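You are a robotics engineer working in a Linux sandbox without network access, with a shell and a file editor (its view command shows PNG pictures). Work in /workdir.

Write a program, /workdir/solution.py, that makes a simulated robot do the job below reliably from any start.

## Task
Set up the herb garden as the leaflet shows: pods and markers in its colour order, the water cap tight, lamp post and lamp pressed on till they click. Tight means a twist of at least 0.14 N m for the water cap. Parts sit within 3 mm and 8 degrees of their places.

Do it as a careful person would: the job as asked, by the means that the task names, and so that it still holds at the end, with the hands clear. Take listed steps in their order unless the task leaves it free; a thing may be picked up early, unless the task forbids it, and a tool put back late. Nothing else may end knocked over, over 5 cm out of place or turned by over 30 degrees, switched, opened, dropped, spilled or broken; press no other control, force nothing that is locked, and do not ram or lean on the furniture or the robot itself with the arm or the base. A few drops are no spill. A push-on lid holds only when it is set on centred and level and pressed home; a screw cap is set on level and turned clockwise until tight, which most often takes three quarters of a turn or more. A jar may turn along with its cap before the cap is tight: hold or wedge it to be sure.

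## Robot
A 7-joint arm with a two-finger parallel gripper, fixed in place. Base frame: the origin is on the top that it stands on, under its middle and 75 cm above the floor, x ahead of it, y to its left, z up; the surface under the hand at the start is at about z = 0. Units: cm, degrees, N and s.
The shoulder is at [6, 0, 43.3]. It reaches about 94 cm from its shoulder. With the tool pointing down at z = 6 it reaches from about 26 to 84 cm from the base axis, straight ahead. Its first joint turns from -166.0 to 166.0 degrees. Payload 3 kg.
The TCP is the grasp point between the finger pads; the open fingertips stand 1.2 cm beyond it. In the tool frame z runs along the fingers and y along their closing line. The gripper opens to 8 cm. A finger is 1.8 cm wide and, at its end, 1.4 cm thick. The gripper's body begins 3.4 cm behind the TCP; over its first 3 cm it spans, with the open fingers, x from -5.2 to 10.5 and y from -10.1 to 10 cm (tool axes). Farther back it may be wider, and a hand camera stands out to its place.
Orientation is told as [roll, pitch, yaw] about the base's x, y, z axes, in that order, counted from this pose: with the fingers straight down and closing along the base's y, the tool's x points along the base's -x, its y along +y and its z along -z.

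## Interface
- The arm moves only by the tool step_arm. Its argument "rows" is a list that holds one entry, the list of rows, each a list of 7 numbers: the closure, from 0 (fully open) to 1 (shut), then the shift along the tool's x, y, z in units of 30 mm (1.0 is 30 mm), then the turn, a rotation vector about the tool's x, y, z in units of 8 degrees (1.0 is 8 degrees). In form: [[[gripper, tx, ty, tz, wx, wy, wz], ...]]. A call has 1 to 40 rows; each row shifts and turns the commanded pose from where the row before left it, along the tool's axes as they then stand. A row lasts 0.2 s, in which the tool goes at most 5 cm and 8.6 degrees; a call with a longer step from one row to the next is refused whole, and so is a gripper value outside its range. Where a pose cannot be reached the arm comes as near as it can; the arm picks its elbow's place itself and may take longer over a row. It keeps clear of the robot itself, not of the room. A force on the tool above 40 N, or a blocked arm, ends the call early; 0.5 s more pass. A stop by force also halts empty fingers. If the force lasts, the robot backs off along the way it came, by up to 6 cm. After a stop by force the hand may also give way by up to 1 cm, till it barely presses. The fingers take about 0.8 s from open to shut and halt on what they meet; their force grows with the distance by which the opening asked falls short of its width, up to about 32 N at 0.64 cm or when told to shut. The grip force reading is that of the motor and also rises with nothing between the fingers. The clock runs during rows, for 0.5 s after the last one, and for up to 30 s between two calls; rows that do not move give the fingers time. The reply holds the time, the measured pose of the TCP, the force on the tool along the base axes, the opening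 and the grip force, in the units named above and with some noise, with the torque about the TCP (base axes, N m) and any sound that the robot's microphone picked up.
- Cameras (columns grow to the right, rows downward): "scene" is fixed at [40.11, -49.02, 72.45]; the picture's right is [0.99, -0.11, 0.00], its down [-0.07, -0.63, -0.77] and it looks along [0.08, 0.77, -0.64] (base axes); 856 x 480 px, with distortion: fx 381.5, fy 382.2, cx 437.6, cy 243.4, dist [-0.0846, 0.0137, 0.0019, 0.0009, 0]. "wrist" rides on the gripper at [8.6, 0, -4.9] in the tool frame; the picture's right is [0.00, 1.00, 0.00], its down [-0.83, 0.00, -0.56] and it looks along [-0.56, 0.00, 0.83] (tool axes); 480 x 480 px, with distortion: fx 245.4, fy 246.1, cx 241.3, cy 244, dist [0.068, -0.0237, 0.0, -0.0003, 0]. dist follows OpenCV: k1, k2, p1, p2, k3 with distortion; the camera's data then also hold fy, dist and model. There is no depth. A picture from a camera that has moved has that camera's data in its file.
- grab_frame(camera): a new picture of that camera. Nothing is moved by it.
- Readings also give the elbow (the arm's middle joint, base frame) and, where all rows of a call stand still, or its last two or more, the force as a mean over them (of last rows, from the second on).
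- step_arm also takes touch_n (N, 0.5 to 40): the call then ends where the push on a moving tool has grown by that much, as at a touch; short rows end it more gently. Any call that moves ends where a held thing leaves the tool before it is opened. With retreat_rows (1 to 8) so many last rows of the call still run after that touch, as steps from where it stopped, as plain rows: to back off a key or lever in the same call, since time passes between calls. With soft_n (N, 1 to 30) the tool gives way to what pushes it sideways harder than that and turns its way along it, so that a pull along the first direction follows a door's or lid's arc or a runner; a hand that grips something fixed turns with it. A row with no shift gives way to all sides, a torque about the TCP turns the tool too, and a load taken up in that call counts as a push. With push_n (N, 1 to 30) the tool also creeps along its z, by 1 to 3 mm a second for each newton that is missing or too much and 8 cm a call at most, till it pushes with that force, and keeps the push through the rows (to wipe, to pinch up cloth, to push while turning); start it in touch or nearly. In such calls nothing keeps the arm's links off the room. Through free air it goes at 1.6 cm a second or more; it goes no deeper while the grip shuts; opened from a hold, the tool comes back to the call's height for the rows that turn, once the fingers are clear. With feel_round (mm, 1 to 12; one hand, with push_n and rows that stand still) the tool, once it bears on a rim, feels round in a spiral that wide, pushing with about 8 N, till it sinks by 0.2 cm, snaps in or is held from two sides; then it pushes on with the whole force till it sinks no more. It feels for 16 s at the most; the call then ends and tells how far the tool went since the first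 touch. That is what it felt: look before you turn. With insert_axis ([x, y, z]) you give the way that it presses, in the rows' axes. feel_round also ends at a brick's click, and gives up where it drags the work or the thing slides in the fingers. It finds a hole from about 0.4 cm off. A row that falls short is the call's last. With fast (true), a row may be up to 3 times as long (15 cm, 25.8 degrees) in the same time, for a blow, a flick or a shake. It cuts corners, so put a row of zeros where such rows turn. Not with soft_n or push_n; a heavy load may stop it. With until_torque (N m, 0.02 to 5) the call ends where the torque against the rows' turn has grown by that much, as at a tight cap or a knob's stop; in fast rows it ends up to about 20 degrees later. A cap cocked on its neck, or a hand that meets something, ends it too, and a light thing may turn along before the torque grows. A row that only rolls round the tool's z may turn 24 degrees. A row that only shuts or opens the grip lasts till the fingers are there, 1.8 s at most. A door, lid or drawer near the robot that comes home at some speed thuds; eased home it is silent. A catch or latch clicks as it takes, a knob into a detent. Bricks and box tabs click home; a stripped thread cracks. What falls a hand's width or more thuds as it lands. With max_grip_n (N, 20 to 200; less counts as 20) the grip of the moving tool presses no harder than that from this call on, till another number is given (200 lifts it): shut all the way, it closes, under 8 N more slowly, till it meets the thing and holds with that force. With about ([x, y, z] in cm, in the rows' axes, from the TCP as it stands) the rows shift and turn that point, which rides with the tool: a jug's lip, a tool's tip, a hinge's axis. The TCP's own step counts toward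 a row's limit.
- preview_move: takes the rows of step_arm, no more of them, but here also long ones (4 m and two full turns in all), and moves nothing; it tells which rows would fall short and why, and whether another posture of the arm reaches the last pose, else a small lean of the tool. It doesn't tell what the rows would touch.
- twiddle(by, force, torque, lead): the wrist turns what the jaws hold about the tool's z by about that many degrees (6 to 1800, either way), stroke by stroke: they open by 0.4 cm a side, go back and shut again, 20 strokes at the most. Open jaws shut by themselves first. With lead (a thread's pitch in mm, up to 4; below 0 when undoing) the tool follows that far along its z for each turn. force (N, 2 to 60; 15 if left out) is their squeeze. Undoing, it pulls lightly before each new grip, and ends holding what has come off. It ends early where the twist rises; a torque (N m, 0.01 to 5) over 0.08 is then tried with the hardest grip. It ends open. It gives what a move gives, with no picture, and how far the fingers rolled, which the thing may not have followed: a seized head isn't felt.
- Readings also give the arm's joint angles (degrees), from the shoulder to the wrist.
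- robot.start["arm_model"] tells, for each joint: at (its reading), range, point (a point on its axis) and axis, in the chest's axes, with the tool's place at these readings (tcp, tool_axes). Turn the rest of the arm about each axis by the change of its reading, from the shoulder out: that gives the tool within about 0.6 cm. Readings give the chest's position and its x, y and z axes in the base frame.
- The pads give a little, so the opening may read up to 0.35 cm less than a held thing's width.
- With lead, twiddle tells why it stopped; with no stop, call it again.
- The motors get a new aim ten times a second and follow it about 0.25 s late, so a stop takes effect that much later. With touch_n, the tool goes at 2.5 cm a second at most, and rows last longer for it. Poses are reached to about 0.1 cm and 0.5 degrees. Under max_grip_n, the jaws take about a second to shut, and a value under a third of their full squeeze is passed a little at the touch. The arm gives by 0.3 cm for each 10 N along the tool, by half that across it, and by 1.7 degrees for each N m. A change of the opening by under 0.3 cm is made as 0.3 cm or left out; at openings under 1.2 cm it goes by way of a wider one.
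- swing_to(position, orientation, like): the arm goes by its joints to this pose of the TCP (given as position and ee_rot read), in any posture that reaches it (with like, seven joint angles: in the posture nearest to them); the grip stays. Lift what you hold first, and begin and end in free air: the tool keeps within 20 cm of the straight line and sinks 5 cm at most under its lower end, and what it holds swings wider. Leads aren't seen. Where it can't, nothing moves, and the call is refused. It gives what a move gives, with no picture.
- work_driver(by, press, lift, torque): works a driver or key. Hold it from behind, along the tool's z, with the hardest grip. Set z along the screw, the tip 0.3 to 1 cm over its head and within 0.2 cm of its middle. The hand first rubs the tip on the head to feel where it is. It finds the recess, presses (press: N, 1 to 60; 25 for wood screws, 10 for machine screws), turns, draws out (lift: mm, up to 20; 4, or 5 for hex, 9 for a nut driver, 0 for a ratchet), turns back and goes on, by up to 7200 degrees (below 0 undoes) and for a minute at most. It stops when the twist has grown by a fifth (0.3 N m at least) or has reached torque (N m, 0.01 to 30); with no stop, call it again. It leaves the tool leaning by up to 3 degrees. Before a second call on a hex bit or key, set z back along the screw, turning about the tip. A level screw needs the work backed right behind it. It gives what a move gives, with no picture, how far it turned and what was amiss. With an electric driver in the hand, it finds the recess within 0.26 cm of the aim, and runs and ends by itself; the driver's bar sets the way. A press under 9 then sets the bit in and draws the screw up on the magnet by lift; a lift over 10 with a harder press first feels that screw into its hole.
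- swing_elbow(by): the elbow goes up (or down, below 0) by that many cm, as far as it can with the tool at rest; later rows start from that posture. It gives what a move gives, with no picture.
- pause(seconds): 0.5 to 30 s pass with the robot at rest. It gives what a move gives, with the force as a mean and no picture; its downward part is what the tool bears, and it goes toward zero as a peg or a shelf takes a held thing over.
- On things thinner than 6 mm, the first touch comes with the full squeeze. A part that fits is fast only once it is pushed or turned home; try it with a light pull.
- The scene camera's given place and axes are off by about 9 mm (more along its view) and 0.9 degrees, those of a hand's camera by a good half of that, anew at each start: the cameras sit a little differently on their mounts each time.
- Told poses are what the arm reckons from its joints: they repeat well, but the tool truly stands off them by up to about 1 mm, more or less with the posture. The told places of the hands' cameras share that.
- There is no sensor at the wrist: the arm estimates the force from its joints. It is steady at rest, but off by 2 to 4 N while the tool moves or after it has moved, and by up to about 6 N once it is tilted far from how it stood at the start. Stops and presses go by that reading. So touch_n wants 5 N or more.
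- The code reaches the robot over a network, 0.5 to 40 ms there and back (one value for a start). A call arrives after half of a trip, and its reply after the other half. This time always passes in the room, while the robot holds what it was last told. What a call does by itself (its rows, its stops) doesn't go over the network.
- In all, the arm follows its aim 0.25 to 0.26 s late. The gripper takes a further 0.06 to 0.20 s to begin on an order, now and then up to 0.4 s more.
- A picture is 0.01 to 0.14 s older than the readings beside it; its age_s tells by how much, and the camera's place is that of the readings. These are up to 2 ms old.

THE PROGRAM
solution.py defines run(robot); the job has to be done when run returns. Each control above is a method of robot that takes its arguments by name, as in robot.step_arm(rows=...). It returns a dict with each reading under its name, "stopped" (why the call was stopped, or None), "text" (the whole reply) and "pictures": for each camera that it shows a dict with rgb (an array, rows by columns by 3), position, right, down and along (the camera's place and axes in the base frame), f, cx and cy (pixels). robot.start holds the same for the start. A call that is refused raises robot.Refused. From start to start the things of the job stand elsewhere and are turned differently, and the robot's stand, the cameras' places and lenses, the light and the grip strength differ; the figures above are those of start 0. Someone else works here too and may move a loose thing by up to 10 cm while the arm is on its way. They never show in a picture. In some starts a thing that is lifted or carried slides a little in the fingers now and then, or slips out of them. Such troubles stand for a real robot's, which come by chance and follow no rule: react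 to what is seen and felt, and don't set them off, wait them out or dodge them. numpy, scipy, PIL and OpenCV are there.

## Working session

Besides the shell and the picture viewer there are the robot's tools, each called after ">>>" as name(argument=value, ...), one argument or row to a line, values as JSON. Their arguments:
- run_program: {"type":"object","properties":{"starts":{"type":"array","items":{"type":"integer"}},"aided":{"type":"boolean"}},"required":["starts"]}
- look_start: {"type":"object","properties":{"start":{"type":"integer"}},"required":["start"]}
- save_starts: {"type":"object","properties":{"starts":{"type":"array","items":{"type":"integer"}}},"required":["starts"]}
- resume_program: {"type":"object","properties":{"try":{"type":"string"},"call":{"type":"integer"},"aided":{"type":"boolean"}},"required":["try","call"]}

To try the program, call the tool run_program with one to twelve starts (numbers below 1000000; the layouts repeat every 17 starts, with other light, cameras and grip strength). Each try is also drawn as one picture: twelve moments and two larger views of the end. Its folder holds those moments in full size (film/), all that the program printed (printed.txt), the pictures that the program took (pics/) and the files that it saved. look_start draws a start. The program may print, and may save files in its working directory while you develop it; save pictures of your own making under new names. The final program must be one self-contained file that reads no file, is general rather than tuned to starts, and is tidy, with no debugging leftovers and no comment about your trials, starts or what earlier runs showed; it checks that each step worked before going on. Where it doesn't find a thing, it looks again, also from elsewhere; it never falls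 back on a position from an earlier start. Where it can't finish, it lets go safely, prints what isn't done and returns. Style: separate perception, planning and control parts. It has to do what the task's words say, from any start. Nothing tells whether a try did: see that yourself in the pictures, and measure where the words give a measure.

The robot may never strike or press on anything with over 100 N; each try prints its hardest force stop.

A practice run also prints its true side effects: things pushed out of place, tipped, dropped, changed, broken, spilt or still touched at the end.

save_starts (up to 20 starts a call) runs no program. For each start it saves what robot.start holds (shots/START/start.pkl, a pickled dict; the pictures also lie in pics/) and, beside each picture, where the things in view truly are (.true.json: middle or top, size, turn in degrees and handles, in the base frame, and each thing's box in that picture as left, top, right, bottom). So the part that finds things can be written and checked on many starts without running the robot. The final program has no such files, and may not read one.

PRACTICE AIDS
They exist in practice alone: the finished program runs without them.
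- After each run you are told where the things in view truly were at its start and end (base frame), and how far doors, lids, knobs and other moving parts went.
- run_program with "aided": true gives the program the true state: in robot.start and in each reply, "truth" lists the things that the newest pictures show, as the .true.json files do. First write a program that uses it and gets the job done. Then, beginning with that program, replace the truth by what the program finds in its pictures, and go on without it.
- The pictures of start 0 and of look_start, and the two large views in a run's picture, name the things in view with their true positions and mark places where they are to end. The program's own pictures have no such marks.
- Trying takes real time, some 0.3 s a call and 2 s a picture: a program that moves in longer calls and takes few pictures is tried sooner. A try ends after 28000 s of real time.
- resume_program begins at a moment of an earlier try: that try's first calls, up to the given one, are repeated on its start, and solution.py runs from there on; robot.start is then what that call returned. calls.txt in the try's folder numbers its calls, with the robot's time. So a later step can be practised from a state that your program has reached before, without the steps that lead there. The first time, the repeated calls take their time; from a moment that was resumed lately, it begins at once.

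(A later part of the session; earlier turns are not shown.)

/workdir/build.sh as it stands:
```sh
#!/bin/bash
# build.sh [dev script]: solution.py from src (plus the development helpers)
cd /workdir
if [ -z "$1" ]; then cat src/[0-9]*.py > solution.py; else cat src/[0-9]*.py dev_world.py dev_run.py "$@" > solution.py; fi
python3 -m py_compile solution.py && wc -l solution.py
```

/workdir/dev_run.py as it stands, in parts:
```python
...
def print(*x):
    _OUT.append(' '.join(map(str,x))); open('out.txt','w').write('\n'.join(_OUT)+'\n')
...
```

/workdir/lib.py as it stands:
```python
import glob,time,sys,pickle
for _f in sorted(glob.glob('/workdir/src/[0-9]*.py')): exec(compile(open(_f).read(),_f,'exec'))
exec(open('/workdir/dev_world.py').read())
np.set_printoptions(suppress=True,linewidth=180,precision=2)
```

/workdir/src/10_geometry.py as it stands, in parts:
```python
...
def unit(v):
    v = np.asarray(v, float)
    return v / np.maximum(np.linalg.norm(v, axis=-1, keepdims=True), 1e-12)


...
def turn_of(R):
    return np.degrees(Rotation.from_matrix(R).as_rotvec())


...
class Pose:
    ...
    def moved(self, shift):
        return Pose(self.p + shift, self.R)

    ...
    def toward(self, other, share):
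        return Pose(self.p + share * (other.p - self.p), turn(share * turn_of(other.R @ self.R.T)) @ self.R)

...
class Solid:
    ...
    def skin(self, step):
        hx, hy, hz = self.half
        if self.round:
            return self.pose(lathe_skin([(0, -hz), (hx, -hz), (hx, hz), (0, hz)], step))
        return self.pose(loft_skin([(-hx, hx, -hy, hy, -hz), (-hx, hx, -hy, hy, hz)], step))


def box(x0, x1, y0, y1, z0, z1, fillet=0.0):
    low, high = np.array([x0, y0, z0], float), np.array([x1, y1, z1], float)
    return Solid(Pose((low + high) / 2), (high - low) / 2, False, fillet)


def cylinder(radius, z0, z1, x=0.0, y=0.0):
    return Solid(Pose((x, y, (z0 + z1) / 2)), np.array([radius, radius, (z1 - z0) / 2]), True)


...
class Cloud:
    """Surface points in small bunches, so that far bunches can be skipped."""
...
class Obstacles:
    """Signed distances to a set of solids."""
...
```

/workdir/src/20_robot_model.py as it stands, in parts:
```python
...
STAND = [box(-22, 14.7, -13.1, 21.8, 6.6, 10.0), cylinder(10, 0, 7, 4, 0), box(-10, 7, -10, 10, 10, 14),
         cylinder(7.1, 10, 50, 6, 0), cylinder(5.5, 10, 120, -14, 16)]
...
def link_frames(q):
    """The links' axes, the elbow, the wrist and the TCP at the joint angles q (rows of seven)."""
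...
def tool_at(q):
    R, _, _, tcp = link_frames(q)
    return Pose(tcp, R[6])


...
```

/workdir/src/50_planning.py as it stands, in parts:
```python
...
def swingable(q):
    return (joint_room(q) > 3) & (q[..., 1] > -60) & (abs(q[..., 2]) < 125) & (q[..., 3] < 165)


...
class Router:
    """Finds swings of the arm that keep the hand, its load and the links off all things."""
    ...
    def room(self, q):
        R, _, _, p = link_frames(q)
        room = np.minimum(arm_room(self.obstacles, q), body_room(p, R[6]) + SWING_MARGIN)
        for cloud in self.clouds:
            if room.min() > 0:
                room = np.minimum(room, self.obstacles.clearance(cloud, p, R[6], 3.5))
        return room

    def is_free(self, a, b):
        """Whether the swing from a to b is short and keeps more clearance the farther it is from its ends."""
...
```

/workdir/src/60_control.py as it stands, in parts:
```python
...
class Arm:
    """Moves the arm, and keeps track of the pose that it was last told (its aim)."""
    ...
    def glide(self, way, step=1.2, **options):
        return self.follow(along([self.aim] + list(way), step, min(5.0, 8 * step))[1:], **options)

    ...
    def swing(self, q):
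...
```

```bash
cd /workdir; cat > show.sh <<'E'
#!/bin/bash
grep -v -E "pic |swung|truth (net|seed)" runs/$1*/out.txt | sed -e 's/ roll.* F / F /' -e 's/M \[[^]]*\]//' -e "s/'mean force[^']*'//" -e 's/; the commanded pose is now the measured one//' -e 's/ leg .*//' | cut -c1-${2:-170}
E
chmod +x show.sh; ./show.sh 012
```

```text
 317.5 top 8.83 p=[37.49  3.56 10.03] yaw -0 pitch -0 F [0.9, -0.6, 2.1]  gap 0.46 0.0 ['stopped in row 12: TOUCH']
 325.4 top 8.85 p=[40.51 29.02 10.05] yaw 90 pitch 0 F [0.6, -0.9, 1.6]  gap 0.46 0.0 ['stopped in row 10: TOUCH']
dome score 0.59 merit 1.20 width 4.40
    pick p=[ 28.  -11.1   5.4] yaw 20 pitch -0 roll 0 hand 2.49 tips 0.75 body 7.83
    place p=[36.   30.45 13.2 ] yaw 50 pitch -0 roll 0 hand 3.00 tips 1.31 body 22.18
   swing off True [ -10.   13.    7.  158.  157.   -7. -187.] [ -11.3   12.4   12.3  159.4  145.5   -7.  -172. ] None
 345.4 shut p=[ 28.   -11.11   5.46] yaw 20 pitch 0 F [-0.6, -0.2, 2.0]  gap 4.24 29.5 []
   refused [ -35.    18.8   22.3  156.3  130.4   -9.4 -164.6] [ -19.    6.   20.  158.   82.    6. -108.]
   refused [ -35.    18.8   22.3  156.3  130.4   -9.4 -164.6] [ -26.    9.   23.  155.   92.    6. -121.]
   refused [ -35.    18.8   22.3  156.3  130.4   -9.4 -164.6] [-17.   7.  28. 158.  71.   8. -93.]
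   refused [ -35.    18.8   22.3  156.3  130.4   -9.4 -164.6] [ -27.    9.   29.  154.   92.    7. -119.]
   refused [ -35.    18.8   22.3  156.3  130.4   -9.4 -164.6] [ -39.    7.   29.  159.   75.    4. -108.]
```

```bash
cd /workdir; tail -3 runs/012*/calls.txt; cat > ex/a.py <<'E'
def run(robot):
    a=Arm(robot); a.closure=1.; O=Obstacles([box(-30,60,-60,100,-5,12.5),box(16,19,18,21,0,19),box(50,90,-8,40,0,30),box(63,90,-80,100,0,150)]+STAND)
    out=[]
    def sw(q):
        q0=a.q; t0=a.reply['time_s']
        try:
            ok=a.swing(q); out.append((q0,q,a.q,a.reply['time_s']-t0,ok,a.reply['text']))
        except robot.Refused as e: out.append((q0,q,None,0,False,str(e)))
        pickle.dump(out,open('sw.pkl','wb'))
    b=np.array([-19,6,20,158,82,6,-108.]); q0=a.q
    for s in (1,.8,.6,.4,.2):
        sw(q0+s*(b-q0))
        if out[-1][2] is not None: break
    a.glide([a.aim.moved([3,0,9])])
    rng=np.random.default_rng(2); R=Router(O,4.2,Cloud(cylinder(2.2,0,4.3).skin(.5)))
    while len(out)<130:
        q=a.q+rng.normal(0,1,7)*[25,10,25,7,45,12,55]*rng.uniform(.4,1.5)
        t=tool_at(q)
        if not swingable(q) or t.R[2,2]>-0.75 or t.p[2]>32 or R.room(q[None])[0]<3 or not R.is_free(a.q,q): continue
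        sw(q)
E
./build.sh ex/t.py ex/a.py
```

```text
219 346.6 s step_arm
220 348.9 s step_arm
221 349.0 s grab_frame
966 solution.py
```

>>> resume_program(
  try="012_start2",
  call=220,
)

```text
start 2: the program ran to its end; ended at 592 s after 131 calls; force stops 1, the hardest at 40 N; side effects: hg dome1 is still touched; picture: runs/013_start2/film.png
truly, at the start (base frame, cm): net pot middle [13.9, 36.0, 4.1], turned -49.0 degrees; seed pod middle [22.4, 42.9, 4.6], turned 9.0 degrees; pod dome middle [28.0, -11.1, 3.4], turned -57.0 degrees; herb marker middle [18.0, -5.8, 3.4], turned -90.0 degrees; net pot middle [31.0, 41.0, 4.1], turned -90.0 degrees; seed pod middle [21.7, 26.7, 4.6], turned -126.0 degrees; pod dome middle [28.6, -18.4, 3.4], turned 167.0 degrees; herb marker middle [18.0, 4.2, 3.4], turned -90.0 degrees; net pot middle [26.2, 49.6, 4.1], turned 53.0 degrees; seed pod middle [13.7, 46.0, 4.6], turned -117.0 degrees; pod dome middle [39.5, -9.6, 3.4], turned -90.0 degrees; herb marker middle [18.0, -10.8, 3.4], turned -90.0 degrees; net pot middle [41.1, 47.1, 4.1], turned 148.0 degrees; seed pod middle [23.9, 34.9, 4.6], turned -123.0 degrees; pod dome middle [46.9, -18.1, 3.4], turned -28.0 degrees; herb marker middle [18.0, -0.8, 3.4], turned -90.0 degrees
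truly, at the end (base frame, cm): net pot middle [36.0, 30.5, 7.3], turned -79.0 degrees; seed pod middle [36.0, 30.6, 8.2], turned -10.0 degrees; pod dome middle [-6.3, -71.7, 22.4], turned -48.0 degrees; herb marker middle [18.0, -5.8, 3.4], turned -90.0 degrees; net pot middle [36.1, 23.1, 7.3], turned -120.0 degrees; seed pod middle [36.1, 23.2, 8.2], turned -105.0 degrees; pod dome middle [28.6, -18.4, 3.4], turned 167.0 degrees; herb marker middle [18.0, 4.2, 3.4], turned -90.0 degrees; net pot middle [36.0, 16.0, 7.3], turned 25.0 degrees; seed pod middle [36.0, 16.0, 8.2], turned -163.0 degrees; pod dome middle [39.5, -9.6, 3.4], turned -90.0 degrees; herb marker middle [18.0, -10.8, 3.4], turned -90.0 degrees; net pot middle [36.0, 8.9, 7.3], turned 138.0 degrees; seed pod middle [36.0, 8.8, 8.2], turned -137.0 degrees; pod dome middle [46.9, -18.1, 3.4], turned -28.0 degrees; herb marker middle [18.0, -0.8, 3.4], turned -90.0 degrees
```

```bash
cd /workdir; cat > tmp/p8.py <<'E'
exec(open('lib.py').read())
S=pickle.load(open(glob.glob('runs/013*/sw.pkl')[0],'rb'))+pickle.load(open(glob.glob('runs/011*/sw.pkl')[0],'rb')); F=[];ok_=[]
ang=lambda a,b:np.degrees(np.arccos(np.clip((unit(a)*unit(b)).sum(-1),-1,1)))
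def arc(u):
    sh=np.linspace(0,1,60)[:,None]; return ang(u[:,None],(u[0]+sh*(u[-1]-u[0]))[None]).min(1).max()
for a,b,q1,dt,ok,txt in S:
    sh=np.linspace(0,1,30)[:,None]; c=a+sh*(b-a); R,e,w,p=link_frames(c); R=R[6]
    up=R[:,2,:]; z=R[:,:,2]; tilt=ang(z,-Z); A,B=Pose(R=R[0]),Pose(R=R[-1]); Sl=np.array([A.toward(B,s).R for s in sh[:,0]])
    f=dict(upl=ang(up,up[0]+sh*(up[-1]-up[0])).max(),arc=arc(up),sl_up=ang(up,Sl[:,2,:]).max(),sl_z=ang(z,Sl[:,:,2]).max(),slerp=max(np.linalg.norm(turn_of(r.T@s)) for r,s in zip(R,Sl)),
      minend=np.minimum(ang(up,up[0]),ang(up,up[-1])).max(),ch=ang(up,up[0]).max(),
      dev=np.linalg.norm(p-p[0]-sh*(p[-1]-p[0]),axis=1).max(),d5=abs(b-a)[4],d7=abs(b-a)[6],dq=abs(b-a).max())
    F.append(f); ok_.append(q1 is not None)
ok_=np.array(ok_); print(ok_.sum(),len(ok_))
for k in F[0]:
    v=np.array([f[k] for f in F]); best=min((((v>t)==ok_).sum(),t) for t in v); print(k.ljust(7),'errors %d at %.1f'%best,'ok',np.sort(v[ok_])[-8:].round(),'ref',np.sort(v[~ok_])[:8].round())
for s,f,o in list(zip(S,F,ok_))[:130]:
    if not o or f['upl']>9: print('ok ' if o else 'REF',s[0].round().astype(int),(s[1]-s[0]).round().astype(int),*['%s %.0f'%kv for kv in f.items()][:7])
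E
python3 tmp/p8.py | head -50
```

```text
131 200
upl     errors 14 at 10.6 ok [11. 11. 12. 15. 17. 17. 17. 23.] ref [ 2.  3.  4.  6.  8.  9.  9. 11.]
arc     errors 15 at 10.4 ok [10. 10. 11. 15. 16. 17. 17. 23.] ref [1. 2. 3. 6. 7. 8. 9. 9.]
sl_up   errors 16 at 7.7 ok [ 6.  7.  7.  7.  8.  8. 16. 52.] ref [0. 2. 2. 3. 3. 3. 3. 4.]
sl_z    errors 15 at 8.3 ok [ 6.  6.  7.  8.  8.  8.  8. 16.] ref [0. 2. 3. 3. 3. 3. 3. 3.]
slerp   errors 15 at 8.1 ok [  6.   7.   7.   8.   8.   8.  17. 174.] ref [0. 3. 3. 3. 3. 3. 4. 4.]
minend  errors 29 at 22.2 ok [24. 24. 24. 26. 27. 28. 31. 37.] ref [ 7.  8.  8.  8.  9. 11. 11. 12.]
ch      errors 51 at 26.3 ok [41. 43. 44. 47. 52. 54. 54. 59.] ref [ 8. 11. 12. 13. 13. 15. 15. 15.]
dev     errors 20 at 6.7 ok [ 6.  6.  6.  6.  7.  7.  8. 10.] ref [0. 0. 1. 1. 1. 2. 2. 2.]
d5      errors 26 at 82.6 ok [ 69.  70.  73.  76.  83.  91.  97. 106.] ref [0. 0. 2. 4. 4. 5. 6. 7.]
d7      errors 42 at 68.5 ok [104. 125. 135. 139. 148. 149. 155. 185.] ref [ 0.  2.  4.  6.  8.  8. 10. 10.]
dq      errors 23 at 82.6 ok [135. 148. 149. 150. 151. 155. 160. 185.] ref [45. 52. 52. 54. 57. 63. 85. 85.]
REF [ -35   19   22  156  130   -9 -165] [ 16 -13  -2   2 -48  15  57] upl 4 arc 3 sl_up 4 sl_z 4 slerp 4 minend 9 ch 17
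REF [ -35   19   22  156  130   -9 -165] [ 13 -10  -2   1 -39  12  45] upl 2 arc 2 sl_up 3 sl_z 3 slerp 3 minend 8 ch 16
ok  [-135   -2   74  151  -23   56 -187] [-22  -8  10   2  97  -4  52] upl 11 arc 9 sl_up 8 sl_z 8 slerp 8 minend 9 ch 10
ok  [-129   14   84  152  -73   46 -204] [-10 -12 -19   0  13 -10 149] upl 23 arc 23 sl_up 52 sl_z 8 slerp 174 minend 37 ch 59
ok  [-135   12  -22  151   40    9  -16] [  15  -21   -3    3   26    7 -148] upl 12 arc 10 sl_up 7 sl_z 8 slerp 8 minend 21 ch 36
ok  [-100   15  -89  153   -1   39 -167] [-26 -13  46   1  67 -25 135] upl 17 arc 17 sl_up 16 sl_z 16 slerp 17 minend 17 ch 17
REF [-97   8  -6 149  52  15 -43] [  18   -9    6    5   -2  -17 -102] upl 14 arc 14 sl_up 2 sl_z 3 slerp 3 minend 25 ch 44
ok  [-97   8  -6 149  52  15 -43] [ 31  -4  11  -3 -59  -5 -79] upl 15 arc 15 sl_up 4 sl_z 4 slerp 4 minend 24 ch 38
REF [ -78   13  -82  147  -56    4 -139] [ 38   8  26 -10 -86  -1  -2] upl 11 arc 11 sl_up 7 sl_z 7 slerp 7 minend 25 ch 48
REF [ -86   16  -75  147  -98    5 -104] [ 13   2 -11   2 -20   1 -52] upl 6 arc 6 sl_up 0 sl_z 0 slerp 0 minend 22 ch 44
ok  [-112   16  -51  152  -45   10  -45] [ -25   14    2  -16  -20    4 -103] upl 17 arc 16 sl_up 6 sl_z 6 slerp 6 minend 31 ch 54
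REF [ -30   18  -47  138 -150  -21    7] [ 41  -1  -6   7  54  17 -29] upl 3 arc 1 sl_up 2 sl_z 3 slerp 3 minend 7 ch 15
REF [ -48   15  -60  143 -118  -12   71] [ -5 -11   8   1  63  27  16] upl 9 arc 9 sl_up 5 sl_z 5 slerp 5 minend 15 ch 25
REF [ -59   10  -40  147 -125  -21   85] [ -32  -12   55    4  -12   -6 -138] upl 13 arc 13 sl_up 5 sl_z 5 slerp 5 minend 21 ch 33
ok  [ -74   -5  -66  156 -112   -3   87] [  -8   16   41    0  106   -7 -185] upl 9 arc 9 sl_up 1 sl_z 2 slerp 2 minend 21 ch 39
ok  [-117    0  -28  154  -90    4  -19] [ 25   9 -14 -10  76   3  43] upl 10 arc 10 sl_up 0 sl_z 1 slerp 1 minend 22 ch 41
REF [-102   14  -42  137  -70   -5  106] [ -7   1 -14   2 -35  -2 -52] upl 9 arc 9 sl_up 3 sl_z 3 slerp 3 minend 24 ch 45
ok  [-141   60  -41  119  -69   -3   42] [39 -7 -2 -3 73 10  8] upl 11 arc 11 sl_up 7 sl_z 7 slerp 7 minend 24 ch 44
```

```bash
cd /workdir; cat > tmp/p9.py <<'E'
exec(open('lib.py').read())
S=[s+(l,) for r,l in (('013',1),('011',1),('009',0)) for s in pickle.load(open(glob.glob(f'runs/{r}*/sw.pkl')[0],'rb'))]
ang=lambda a,b:np.degrees(np.arccos(np.clip((unit(a)*unit(b)).sum(-1),-1,1)))
def smin(q):
    t=tool_at(q); J=[]
    for k in range(7):
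        u=tool_at(q+np.eye(7)[k]*.01); J.append(np.r_[(u.p-t.p)/100/np.radians(.01),turn_of(u.R@t.R.T)/.01*0.3])
    return np.linalg.svd(np.array(J))[1][-1]
rows=[]
for a,b,q1,dt,ok,txt,l in S:
    sh=np.linspace(0,1,12)[:,None]; c=a+sh*(b-a); R=link_frames(c)[0][6]; up=R[:,2,:]
    upl=ang(up,up[0]+sh*(up[-1]-up[0])).max()
    if l and upl>9.5 and q1 is None: continue
    rows.append((smin(b),min(smin(x) for x in c),q1 is not None,l,upl,b.round().astype(int),None if q1 is None else (q1-b).round().astype(int),round(dt/(1.2+abs((b if q1 is None else q1)-a).max()/45),1)))
rows.sort(key=lambda r:r[0])
for i,r in enumerate(rows):
    if i<14 or not r[2] or r[4]>11 and r[3] or abs(r[6]).max()>15: print('%.3f %.3f'%r[:2],'ok ' if r[2] else 'REF',r[3],'upl %.0f'%r[4],*r[5:])
E
python3 tmp/p9.py
```

```text
0.007 0.005 ok  1 upl 2 [-157   -1   91  150  -26   35 -141] [ 11   2 -11   0  -4   1   2] 0.9
0.012 0.012 ok  1 upl 0 [ -72   -6  -68  157 -112   -2   87] [-2  1  2  0  0 -1  0] 0.9
0.013 0.013 ok  1 upl 6 [  54   -4 -100  158 -151  -28 -128] [-2 -1  3  0 -1  0  1] 1.3
0.013 0.013 ok  1 upl 1 [ -78    9  -18  144  -48  -11 -153] [-1  0  2  1  3  0 -3] 0.8
0.013 0.010 REF 1 upl 9 [-109   16  -56  138 -105   -8   54] None 0.0
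0.016 0.013 REF 1 upl 3 [ 12  16 -52 145 -95  -4 -22] None 0.0
0.017 0.016 ok  1 upl 1 [-140    0   81  156  -55   51 -163] [ 5 -1 -4  0  0  0  0] 0.8
0.018 0.012 ok  0 upl 10 [ 71  -1 -79 170 -46   9 100] [ 3  0 -3  0 -1  0  1] 1.0
0.018 0.018 ok  1 upl 1 [-119   19  -48  131  -87   -4  104] [-1  0  1  0 -1  0  1] 1.2
0.018 0.017 ok  1 upl 1 [ -57   13   11  154  -48   -9 -184] [  1   1  -3  -2 -12   0  11] 0.8
0.019 0.014 ok  1 upl 1 [ -70   10   -5  147  -34   -7 -179] [ 2  0 -3 -1 -5  0  5] 0.8
0.019 0.019 ok  1 upl 4 [ -54    9    8  153  -39  -13 -164] [ 2  0 -3 -1 -7  0  6] 1.3
0.020 0.012 ok  1 upl 17 [  71  -10  -46  162 -145   -8  -68] [-1  0  1  0  0  0  0] 1.6
0.020 0.016 ok  1 upl 1 [-106   -7  -61  155 -122    3  105] [ 3 -1 -4  1  1  1 -2] 0.8
0.027 0.016 REF 1 upl 2 [ -22    9   20  158   92    3 -119] None 0.0
0.034 0.016 REF 1 upl 4 [ -19    6   20  158   82    6 -108] None 0.0
0.041 0.041 ok  1 upl 17 [-126    2  -42  154   66   13  -33] [ 10   1 -10   0   2   1  -2] 1.0
0.043 0.012 REF 0 upl 10 [-61 -21  81 169 150   1  84] None 0.0
0.045 0.045 ok  1 upl 15 [ -66    4    5  146   -7   10 -121] [ 1  0 -1  0 -1  0  1] 1.2
0.047 0.030 REF 0 upl 3 [-107   18  118  167  142  -26    8] None 0.0
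0.050 0.033 REF 1 upl 6 [ -73   19  -86  149 -118    6 -156] None 0.0
0.051 0.051 ok  1 upl 2 [-64  27   4 120  74  10  26] [ 10   0 -23   3  14   2  20] 0.9
0.051 0.011 REF 0 upl 8 [ -70   16  105  170  -48   21 -168] None 0.0
0.053 0.043 ok  1 upl 23 [-139    2   65  152  -60   37  -55] [ 4 -1 -4  0  0  0 -1] 1.0
0.053 0.042 ok  1 upl 12 [-120   -9  -25  153   67   16 -165] [ 6 -1 -6  0 -2 -1  2] 1.0
0.057 0.013 REF 1 upl 9 [-53   4 -51 144 -55  15  87] None 0.0
0.068 0.059 ok  1 upl 17 [-137   30  -49  136  -65   14 -148] [ 1  0 -1  0  1  0  0] 1.1
0.086 0.033 REF 1 upl 7 [ -86  -36   58  162 -151  -29   28] None 0.0
```

```bash
cd /workdir && wc -l src/* *.py ex/*
```

```text
    14 src/00_head.py
   193 src/10_geometry.py
   112 src/20_robot_model.py
    70 src/30_kit.py
   366 src/50_planning.py
    88 src/60_control.py
    30 dev_run.py
    25 dev_world.py
    27 ex2.py
    33 ex3.py
    17 ex4.py
    24 ex5.py
    43 ex_base.py
    59 fit0.py
    37 kin.py
     4 lib.py
    12 lm.py
    20 mont.py
    41 olib.py
   966 solution.py
    20 ex/a.py
    48 ex/t.py
  2249 total
```

```bash
cd /workdir && cat src/00_head.py src/10_geometry.py src/20_robot_model.py src/30_kit.py
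```

```text
"""Sets up the herb garden: net pots, pods, domes, markers, float gauge, water cap, lamp post, lamp.

Parts of this file: geometry, the robot's model, the kit's model, perception, planning, control, the job.
Lengths are in cm and angles in degrees; poses are in the robot's base frame unless said otherwise.
"""
import functools
import itertools
from dataclasses import dataclass, field

import cv2
import numpy as np
from scipy.optimize import least_squares
from scipy.spatial.transform import Rotation


# ======================================================================================
# Geometry
# ======================================================================================

X, Y, Z = np.eye(3)


def unit(v):
    v = np.asarray(v, float)
    return v / np.maximum(np.linalg.norm(v, axis=-1, keepdims=True), 1e-12)


def about(axis, degrees):
    """Rotation matrices about the coordinate axis 0, 1 or 2."""
    a = np.radians(np.asarray(degrees, float))
    i, j = (axis + 1) % 3, (axis + 2) % 3
    R = np.zeros(a.shape + (3, 3))
    R[..., axis, axis] = 1
    R[..., i, i] = R[..., j, j] = np.cos(a)
    R[..., j, i] = np.sin(a)
    R[..., i, j] = -np.sin(a)
    return R


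def turn(vector):
    """Rotation matrix of a rotation vector in degrees."""
    return Rotation.from_rotvec(np.radians(vector)).as_matrix()


def turn_of(R):
    return np.degrees(Rotation.from_matrix(R).as_rotvec())


def angle_between(a, b):
    return np.degrees(np.arccos(np.clip(np.dot(unit(a), unit(b)), -1, 1)))


def turn_onto(a, b):
    """The shortest rotation that takes the direction a to the direction b."""
    axis = np.cross(a, b)
    if np.linalg.norm(axis) < 1e-9:
        axis = np.cross(a, X if abs(unit(a)[0]) < 0.9 else Y)
    return turn(unit(axis) * angle_between(a, b))


class Pose:
    def __init__(self, p=(0, 0, 0), R=None):
        self.p = np.array(p, float)
        self.R = np.eye(3) if R is None else np.array(R, float)

    def __mul__(self, other):
        return Pose(self.p + self.R @ other.p, self.R @ other.R)

    def __call__(self, points):
        return np.asarray(points, float) @ self.R.T + self.p

    def inv(self):
        return Pose(-self.R.T @ self.p, self.R.T)

    def moved(self, shift):
        return Pose(self.p + shift, self.R)

    def turned(self, R, centre=None):
        centre = self.p if centre is None else centre
        return Pose(centre + R @ (self.p - centre), R @ self.R)

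    def toward(self, other, share):
        return Pose(self.p + share * (other.p - self.p), turn(share * turn_of(other.R @ self.R.T)) @ self.R)

    def gap_to(self, other):
        return np.linalg.norm(other.p - self.p), np.linalg.norm(turn_of(self.R.T @ other.R))


@dataclass
class Solid:
    """A box, or a cylinder round its z, with half sizes and rounded edges."""
    pose: Pose
    half: np.ndarray
    round: bool = False
    fillet: float = 0.0

    def placed(self, pose):
        return Solid(pose * self.pose, self.half, self.round, self.fillet)

    def skin(self, step):
        hx, hy, hz = self.half
        if self.round:
            return self.pose(lathe_skin([(0, -hz), (hx, -hz), (hx, hz), (0, hz)], step))
        return self.pose(loft_skin([(-hx, hx, -hy, hy, -hz), (-hx, hx, -hy, hy, hz)], step))


def box(x0, x1, y0, y1, z0, z1, fillet=0.0):
    low, high = np.array([x0, y0, z0], float), np.array([x1, y1, z1], float)
    return Solid(Pose((low + high) / 2), (high - low) / 2, False, fillet)


def cylinder(radius, z0, z1, x=0.0, y=0.0):
    return Solid(Pose((x, y, (z0 + z1) / 2)), np.array([radius, radius, (z1 - z0) / 2]), True)


def spaced(a, b, step):
    a, b = np.asarray(a, float), np.asarray(b, float)
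    return np.linspace(a, b, int(np.ceil(np.max(np.abs(b - a)) / step - 1e-9)) + 1)


def loft_skin(sections, step):
    """Surface points of a body given by rectangles (x0, x1, y0, y1, z)."""
    layers = np.vstack([spaced(a, b, step) for a, b in zip(sections, sections[1:])])
    points = []
    for k, (x0, x1, y0, y1, z) in enumerate(layers):
        grid = np.stack(np.meshgrid(spaced(x0, x1, step), spaced(y0, y1, step), [z]), -1)[:, :, 0]
        if 0 < k < len(layers) - 1:
            grid = np.vstack([grid[0], grid[-1], grid[1:-1, 0], grid[1:-1, -1]])
        points.append(grid.reshape(-1, 3))
    return np.vstack(points)


def ring(radius, z, count):
    a = np.arange(count) * 2 * np.pi / count
    return np.c_[radius * np.cos(a), radius * np.sin(a), np.full(count, float(z))]


def lathe_skin(profile, step):
    """Surface points of a body turned from a profile of (radius, z)."""
    line = np.vstack([spaced(a, b, step) for a, b in zip(profile, profile[1:])])
    return np.vstack([ring(r, z, int(np.ceil(2 * np.pi * r / step)) + 1) for r, z in line])


class Cloud:
    """Surface points in small bunches, so that far bunches can be skipped."""

    def __init__(self, points, cell=2.6):
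        keys = np.unique(np.floor(points / cell), axis=0, return_inverse=True)[1].ravel()
        bunches = [points[keys == k] for k in range(keys.max() + 1)]
        size = 24
        bunches = [np.resize(b[i:i + size], (size, 3)) for b in bunches for i in range(0, len(b), size)]
        self.points = np.array(bunches)
        self.centres = (self.points.min(1) + self.points.max(1)) / 2
        self.radii = np.linalg.norm(self.points - self.centres[:, None], axis=2).max(1)
        self.middle = self.centres.mean(0)
        self.reach = (np.linalg.norm(self.centres - self.middle, axis=1) + self.radii).max()


class Obstacles:
    """Signed distances to a set of solids."""

    def __init__(self, solids):
        self.p = np.array([s.pose.p for s in solids]).reshape(-1, 3)
        self.R = np.array([s.pose.R for s in solids]).reshape(-1, 3, 3)
        self.fillet = np.array([s.fillet for s in solids], float)
        self.half = np.array([s.half for s in solids]).reshape(-1, 3) - self.fillet[:, None]
        self.round = np.array([s.round for s in solids], bool)

    def distance_to(self, index, points):
        """Distances of points[i, j] from the solid index[i]."""
        local = np.abs((points - self.p[index, None]) @ self.R[index])
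        rounds = self.round[index]
        local[rounds, :, 0] = np.hypot(local[rounds, :, 0], local[rounds, :, 1])
        local[rounds, :, 1] = 0
        local -= self.half[index, None]
        x, y, z = local[..., 0], local[..., 1], local[..., 2]
        outside = np.sqrt(np.maximum(x, 0) ** 2 + np.maximum(y, 0) ** 2 + np.maximum(z, 0) ** 2)
        return outside + np.minimum(np.maximum(np.maximum(x, y), z), 0) - self.fillet[index, None]

    def distances(self, points):
        """Distances (solids by points)."""
        return self.distance_to(np.arange(len(self.p)), np.reshape(points, (1, -1, 3)))

    def distance(self, points):
        points = np.asarray(points, float)
        return self.distances(points).min(0, initial=99.0).reshape(points.shape[:-1])

    def clearance(self, cloud, p, R, cap):
        """The least distance of a cloud at each of the poses (p, R); at most cap."""
        least = np.full(len(p), float(cap))
        for start in range(0, len(p), 64):
            pp, RR = p[start:start + 64], R[start:start + 64]
            solid, pose = np.nonzero(self.distances(pp + RR @ cloud.middle) < cloud.reach + cap)
            RT = RR.transpose(0, 2, 1)
            rough = self.distance_to(solid, (cloud.centres @ RT + pp[:, None])[pose])
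            np.minimum.at(least, start + pose, (rough + cloud.radii).min(1, initial=cap))
            pair, bunch = np.nonzero((rough - cloud.radii < least[start + pose, None])
                                     & (least[start + pose, None] > 0))
            solid, pose = solid[pair], pose[pair]
            fine = self.distance_to(solid, cloud.points[bunch] @ RT[pose] + pp[pose, None])
            np.minimum.at(least, start + pose, fine.min(1, initial=cap))
        return least


def stacked(poses):
    return np.array([t.p for t in poses]).reshape(-1, 3), np.array([t.R for t in poses]).reshape(-1, 3, 3)


# ======================================================================================
# The robot's model: kinematics and shape
# ======================================================================================

DOWN = np.diag([-1.0, 1.0, -1.0])           # the tool's axes at orientation [0, 0, 0]
SHOULDER = np.array([6.0, 0.0, 43.3])
UPPER_ARM = np.array([8.25, 0.0, 31.6])
FOREARM = np.array([-8.25, 0.0, 38.4])
WRIST = np.array([-8.8, 0.0, 20.7])
JOINT_RANGE = np.array([[-164, 164], [-99, 99], [-164, 164], [6, 174], [-164, 164], [-33, 179], [-209, 119.0]])
CAMERA = Pose((8.6, 0, -4.9), np.array([[0, 1, 0], [-0.826, 0, -0.5636], [-0.5636, 0, 0.826]]).T)
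PAD_MIDDLE, PAD_HALF, TIP = 0.4, 0.8, 1.2   # along the tool's z
FULL_OPENING = 8.0
STAND = [box(-22, 14.7, -13.1, 21.8, 6.6, 10.0), cylinder(10, 0, 7, 4, 0), box(-10, 7, -10, 10, 10, 14),
         cylinder(7.1, 10, 50, 6, 0), cylinder(5.5, 10, 120, -14, 16)]

FOREARM_BALLS = np.array([[0, 0, -33, 7], [0, 0, -26, 6.5], [0, 0, -20, 6.3], [0, 4, -16, 5.5],
                          [0, 8, -11, 4.5], [0, 8, -5, 4.7], [0, 7, 0, 5.5]])
WRIST_BALLS = np.array([[0, -1, 0, 5.8], [-4.4, 0, 0, 5.5], [-8.8, 0, -3.5, 5.3]])
# Points of the hand (tool frame), and how far the arm's own control keeps them from its first axis.
KEPT_OFF = np.array([[8.7, 0, -5.9, 11.9], [-4.1, 0, -6.2, 10.95], [0, 7.5, -6.5, 11.5], [0, -7.5, -6.5, 11.5],
                     [0, 0, -6.5, 11.5], [0, 0, -13, 12.5], [0, -6, -12.5, 11.5]])


def link_frames(q):
    """The links' axes, the elbow, the wrist and the TCP at the joint angles q (rows of seven)."""
    q = np.asarray(q, float)
    R = [about(2, q[..., 0])]
    for k in range(1, 7):
        R.append(R[-1] @ about(1 if k % 2 else 2, q[..., k]))
    elbow = SHOULDER + R[2] @ UPPER_ARM
    wrist = elbow + R[3] @ FOREARM
    return R, elbow, wrist, wrist + R[5] @ WRIST


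def tool_at(q):
    R, _, _, tcp = link_frames(q)
    return Pose(tcp, R[6])


def postures(tool, step=4.0):
    """The joint angles that reach a pose, sampled along the last joint."""
    q7 = np.arange(JOINT_RANGE[6, 0] + 1, JOINT_RANGE[6, 1], step)
    R6 = tool.R @ about(2, -q7)
    reach = tool.p - R6 @ WRIST - SHOULDER
    a, b = np.linalg.norm(UPPER_ARM), np.linalg.norm(FOREARM)
    bend = ((reach ** 2).sum(1) - a * a - b * b) / (2 * a * b)
    q4 = np.degrees(np.arccos(np.clip(bend, -1, 1)) + np.arctan2(UPPER_ARM[0], UPPER_ARM[2])
                    - np.arctan2(FOREARM[0], FOREARM[2]))
    in4 = UPPER_ARM @ about(1, q4) + FOREARM
    in6 = np.einsum('nij,ni->nj', R6, reach)
    slant = in4[:, 2] / np.hypot(in6[:, 0], in6[:, 2])
    solvable = (abs(bend) < 1) & (abs(slant) < 1)
    found = []
    for flip in (1, -1):
        q6 = np.degrees(flip * np.arccos(np.clip(slant, -1, 1)) - np.arctan2(in6[:, 0], in6[:, 2]))
        q6 = (q6 + 107) % 360 - 107
        R5 = R6 @ about(1, -q6)
        in5 = np.einsum('nij,ni->nj', R5, reach) * np.sign(in4[:, :1])
        q5 = np.degrees(np.arctan2(-in5[:, 1], in5[:, 0]))
        R3 = R5 @ about(2, -q5) @ about(1, -q4)
        for lean in (1, -1):
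            q1 = np.degrees(np.arctan2(lean * R3[:, 1, 2], lean * R3[:, 0, 2]))
            q2 = lean * np.degrees(np.arccos(np.clip(R3[:, 2, 2], -1, 1)))
            q3 = np.degrees(np.arctan2(lean * R3[:, 2, 1], -lean * R3[:, 2, 0]))
            found.append(np.c_[q1, q2, q3, q4, q5, q6, q7][solvable])
    found = np.vstack(found)
    return found[joint_room(found) > 0]


def joint_room(q):
    return np.minimum(q - JOINT_RANGE[:, 0], JOINT_RANGE[:, 1] - q).min(-1)


def arm_balls(q):
    """Centres (postures by balls) and radii of balls that enclose the forearm and the wrist."""
    R, _, wrist, _ = link_frames(q)
    centres = [balls[:, :3] @ R[k].transpose(0, 2, 1) + wrist[:, None]
               for k, balls in ((4, FOREARM_BALLS), (5, WRIST_BALLS))]
    return np.concatenate(centres, 1), np.r_[FOREARM_BALLS[:, 3], WRIST_BALLS[:, 3]]


def off_axis(points):
    return np.hypot(points[..., 0] - SHOULDER[0], points[..., 1] - SHOULDER[1])


def body_room(p, R):
    """How much nearer to the robot's body the hand may come at the poses (p, R)."""
    return (off_axis(KEPT_OFF[:, :3] @ R.transpose(0, 2, 1) + p[:, None]) - KEPT_OFF[:, 3]).min(1)


def hand_skin(step):
    camera = Solid(Pose((8.65, 0, -5.95), CAMERA.R), np.array([1.35, 1.35, 1.35]))
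    stalk = Solid(Pose((4.9, 0, -7.7), about(1, -22)), np.array([2.7, 0.6, 0.6]))
    return np.vstack([
        loft_skin([(-1.9, 1.9, -9.5, 9.5, -3.4), (-2.15, 2.15, -10.1, 10.1, -5), (-2.8, 2.8, -10.3, 10.1, -10.3)], step),
        box(-5.2, -2.5, -1.5, 1.5, -8.0, -4.5).skin(step), camera.skin(step), stalk.skin(step),
        lathe_skin([(3.2, -9), (3.2, -10), (4.4, -11.2), (4.4, -15.5)], step),
        lathe_skin([(4.8, -16), (5.0, -22)], 2 * step),
        box(-3.2, 3.2, -9.3, -3, -15, -10.5).skin(1.5 * step), box(-1, 1, 4, 10, -11.8, -10).skin(step)])


def finger_skin(opening, step=0.3):
    y = opening / 2
    finger = loft_skin([(-0.9, 0.9, y, y + 1.4, TIP), (-0.9, 0.9, y, y + 1.4, -0.5),
                        (-1.05, 1.05, y + 0.7, y + 2.5, -2.2), (-1.2, 1.2, y + 1.0, y + 2.5, -3.4)], step)
    return np.vstack([finger, finger * [1, -1, 1]])


HAND = Cloud(hand_skin(0.55))



# ======================================================================================
# The kit's model. A part's frame has its origin under its middle, z up and y along the trough.
# ======================================================================================

@dataclass(eq=False)
class Kind:
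    name: str
    solids: list
    holds: list                 # the solids that the pads may press on
    lead: float                 # how deep it reaches into its place
    skews: tuple = (0,)         # angles between the closing line and the faces' normal
    across: tuple = (0, 90)     # closing lines, counted from the part's y
    pitches: tuple = tuple(range(-90, 91, 5))
    spare: float = 0.7          # room between each open pad and the part

    def __post_init__(self):
        self.round = all(s.round for s in self.solids)
        self.height = max(s.pose.p[2] + s.half[2] for s in self.solids)
        self.cloud = Cloud(np.vstack([s.skin(0.5) for s in self.solids]))


POT = Kind('net pot', [cylinder(1.9, 0, 4.4), cylinder(2.6, 4.4, 5.8)], [1], lead=4.4)
POD = Kind('pod', [cylinder(1.65, 0, 6.8)], [0], lead=5.5)
DOME = Kind('dome', [cylinder(2.2, 0, 4.4)], [0], lead=2.6)
MARKER = Kind('marker', [box(-0.22, 0.22, -0.65, 0.65, 0, 1.7), box(-0.3, 0.3, -1.8, 1.8, 1.7, 4.0)], [1],
              lead=1.7, skews=(0, -28, -24, -20, 20, 24, 28), pitches=tuple(range(-44, 61, 4)), spare=0.4)
GAUGE = Kind('float gauge', [cylinder(0.6, 0, 10)], [0], lead=7.0)
CAP = Kind('water cap', [cylinder(1.8, 0, 1.9)], [0], lead=0.5)
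POST = Kind('lamp post', [box(-0.75, 0.75, -1.25, 1.25, 0, 14.9), box(-0.45, 0.45, -0.85, 0.85, 14.9, 16.8)], [0],
            lead=1.9, pitches=tuple(range(-90, 91, 10)))
LAMP = Kind('lamp', [box(-2, 2, -14, 14, 0, 1.4), box(-2, 2, -2.3, 2.3, 0, 2.7)], [1], lead=1.9, pitches=tuple(range(-30, 46, 3)))

# The trough's frame has its origin in the middle of its top.
TROUGH_HALF = np.array([6.5, 19.0])
TROUGH_HEIGHT = 7.6
HOLES = [np.array([-0.2, 14.8 - 7.2 * k, 0]) for k in range(4)]
SLOTS = [hole - 4.7 * X for hole in HOLES]
SOCKET = np.array([4.6, 4.0, 0])
GAUGE_HOLE = np.array([4.0, -14.5, 0])
NECK = np.array([-2.4, -14.5, 1.3])
TROUGH_SOLIDS = [box(-6.5, 6.5, -19, 19, -TROUGH_HEIGHT, 0, fillet=0.4), cylinder(1.4, 0, NECK[2], *NECK[:2])]


@dataclass(eq=False)
class Part:
    kind: Kind
    pose: Pose
    colour: str = ''
    depth: float = 0.0          # how deep it stands in a holder or in its place
    placed: bool = False

    def solids(self):
        return [s.placed(self.pose) for s in self.kind.solids]

    def __str__(self):
        return f'{self.colour} {self.kind.name}'.strip()


@dataclass
class Scene:
    """All that is known of the room."""
    trough: Pose = None
    fixtures: list = field(default_factory=list)
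    parts: list = field(default_factory=list)

    def obstacles(self, without=None):
        solids = STAND + self.fixtures + [s.placed(self.trough) for s in TROUGH_SOLIDS]
        return Obstacles(solids + [s for part in self.parts if part is not without for s in part.solids()])
```

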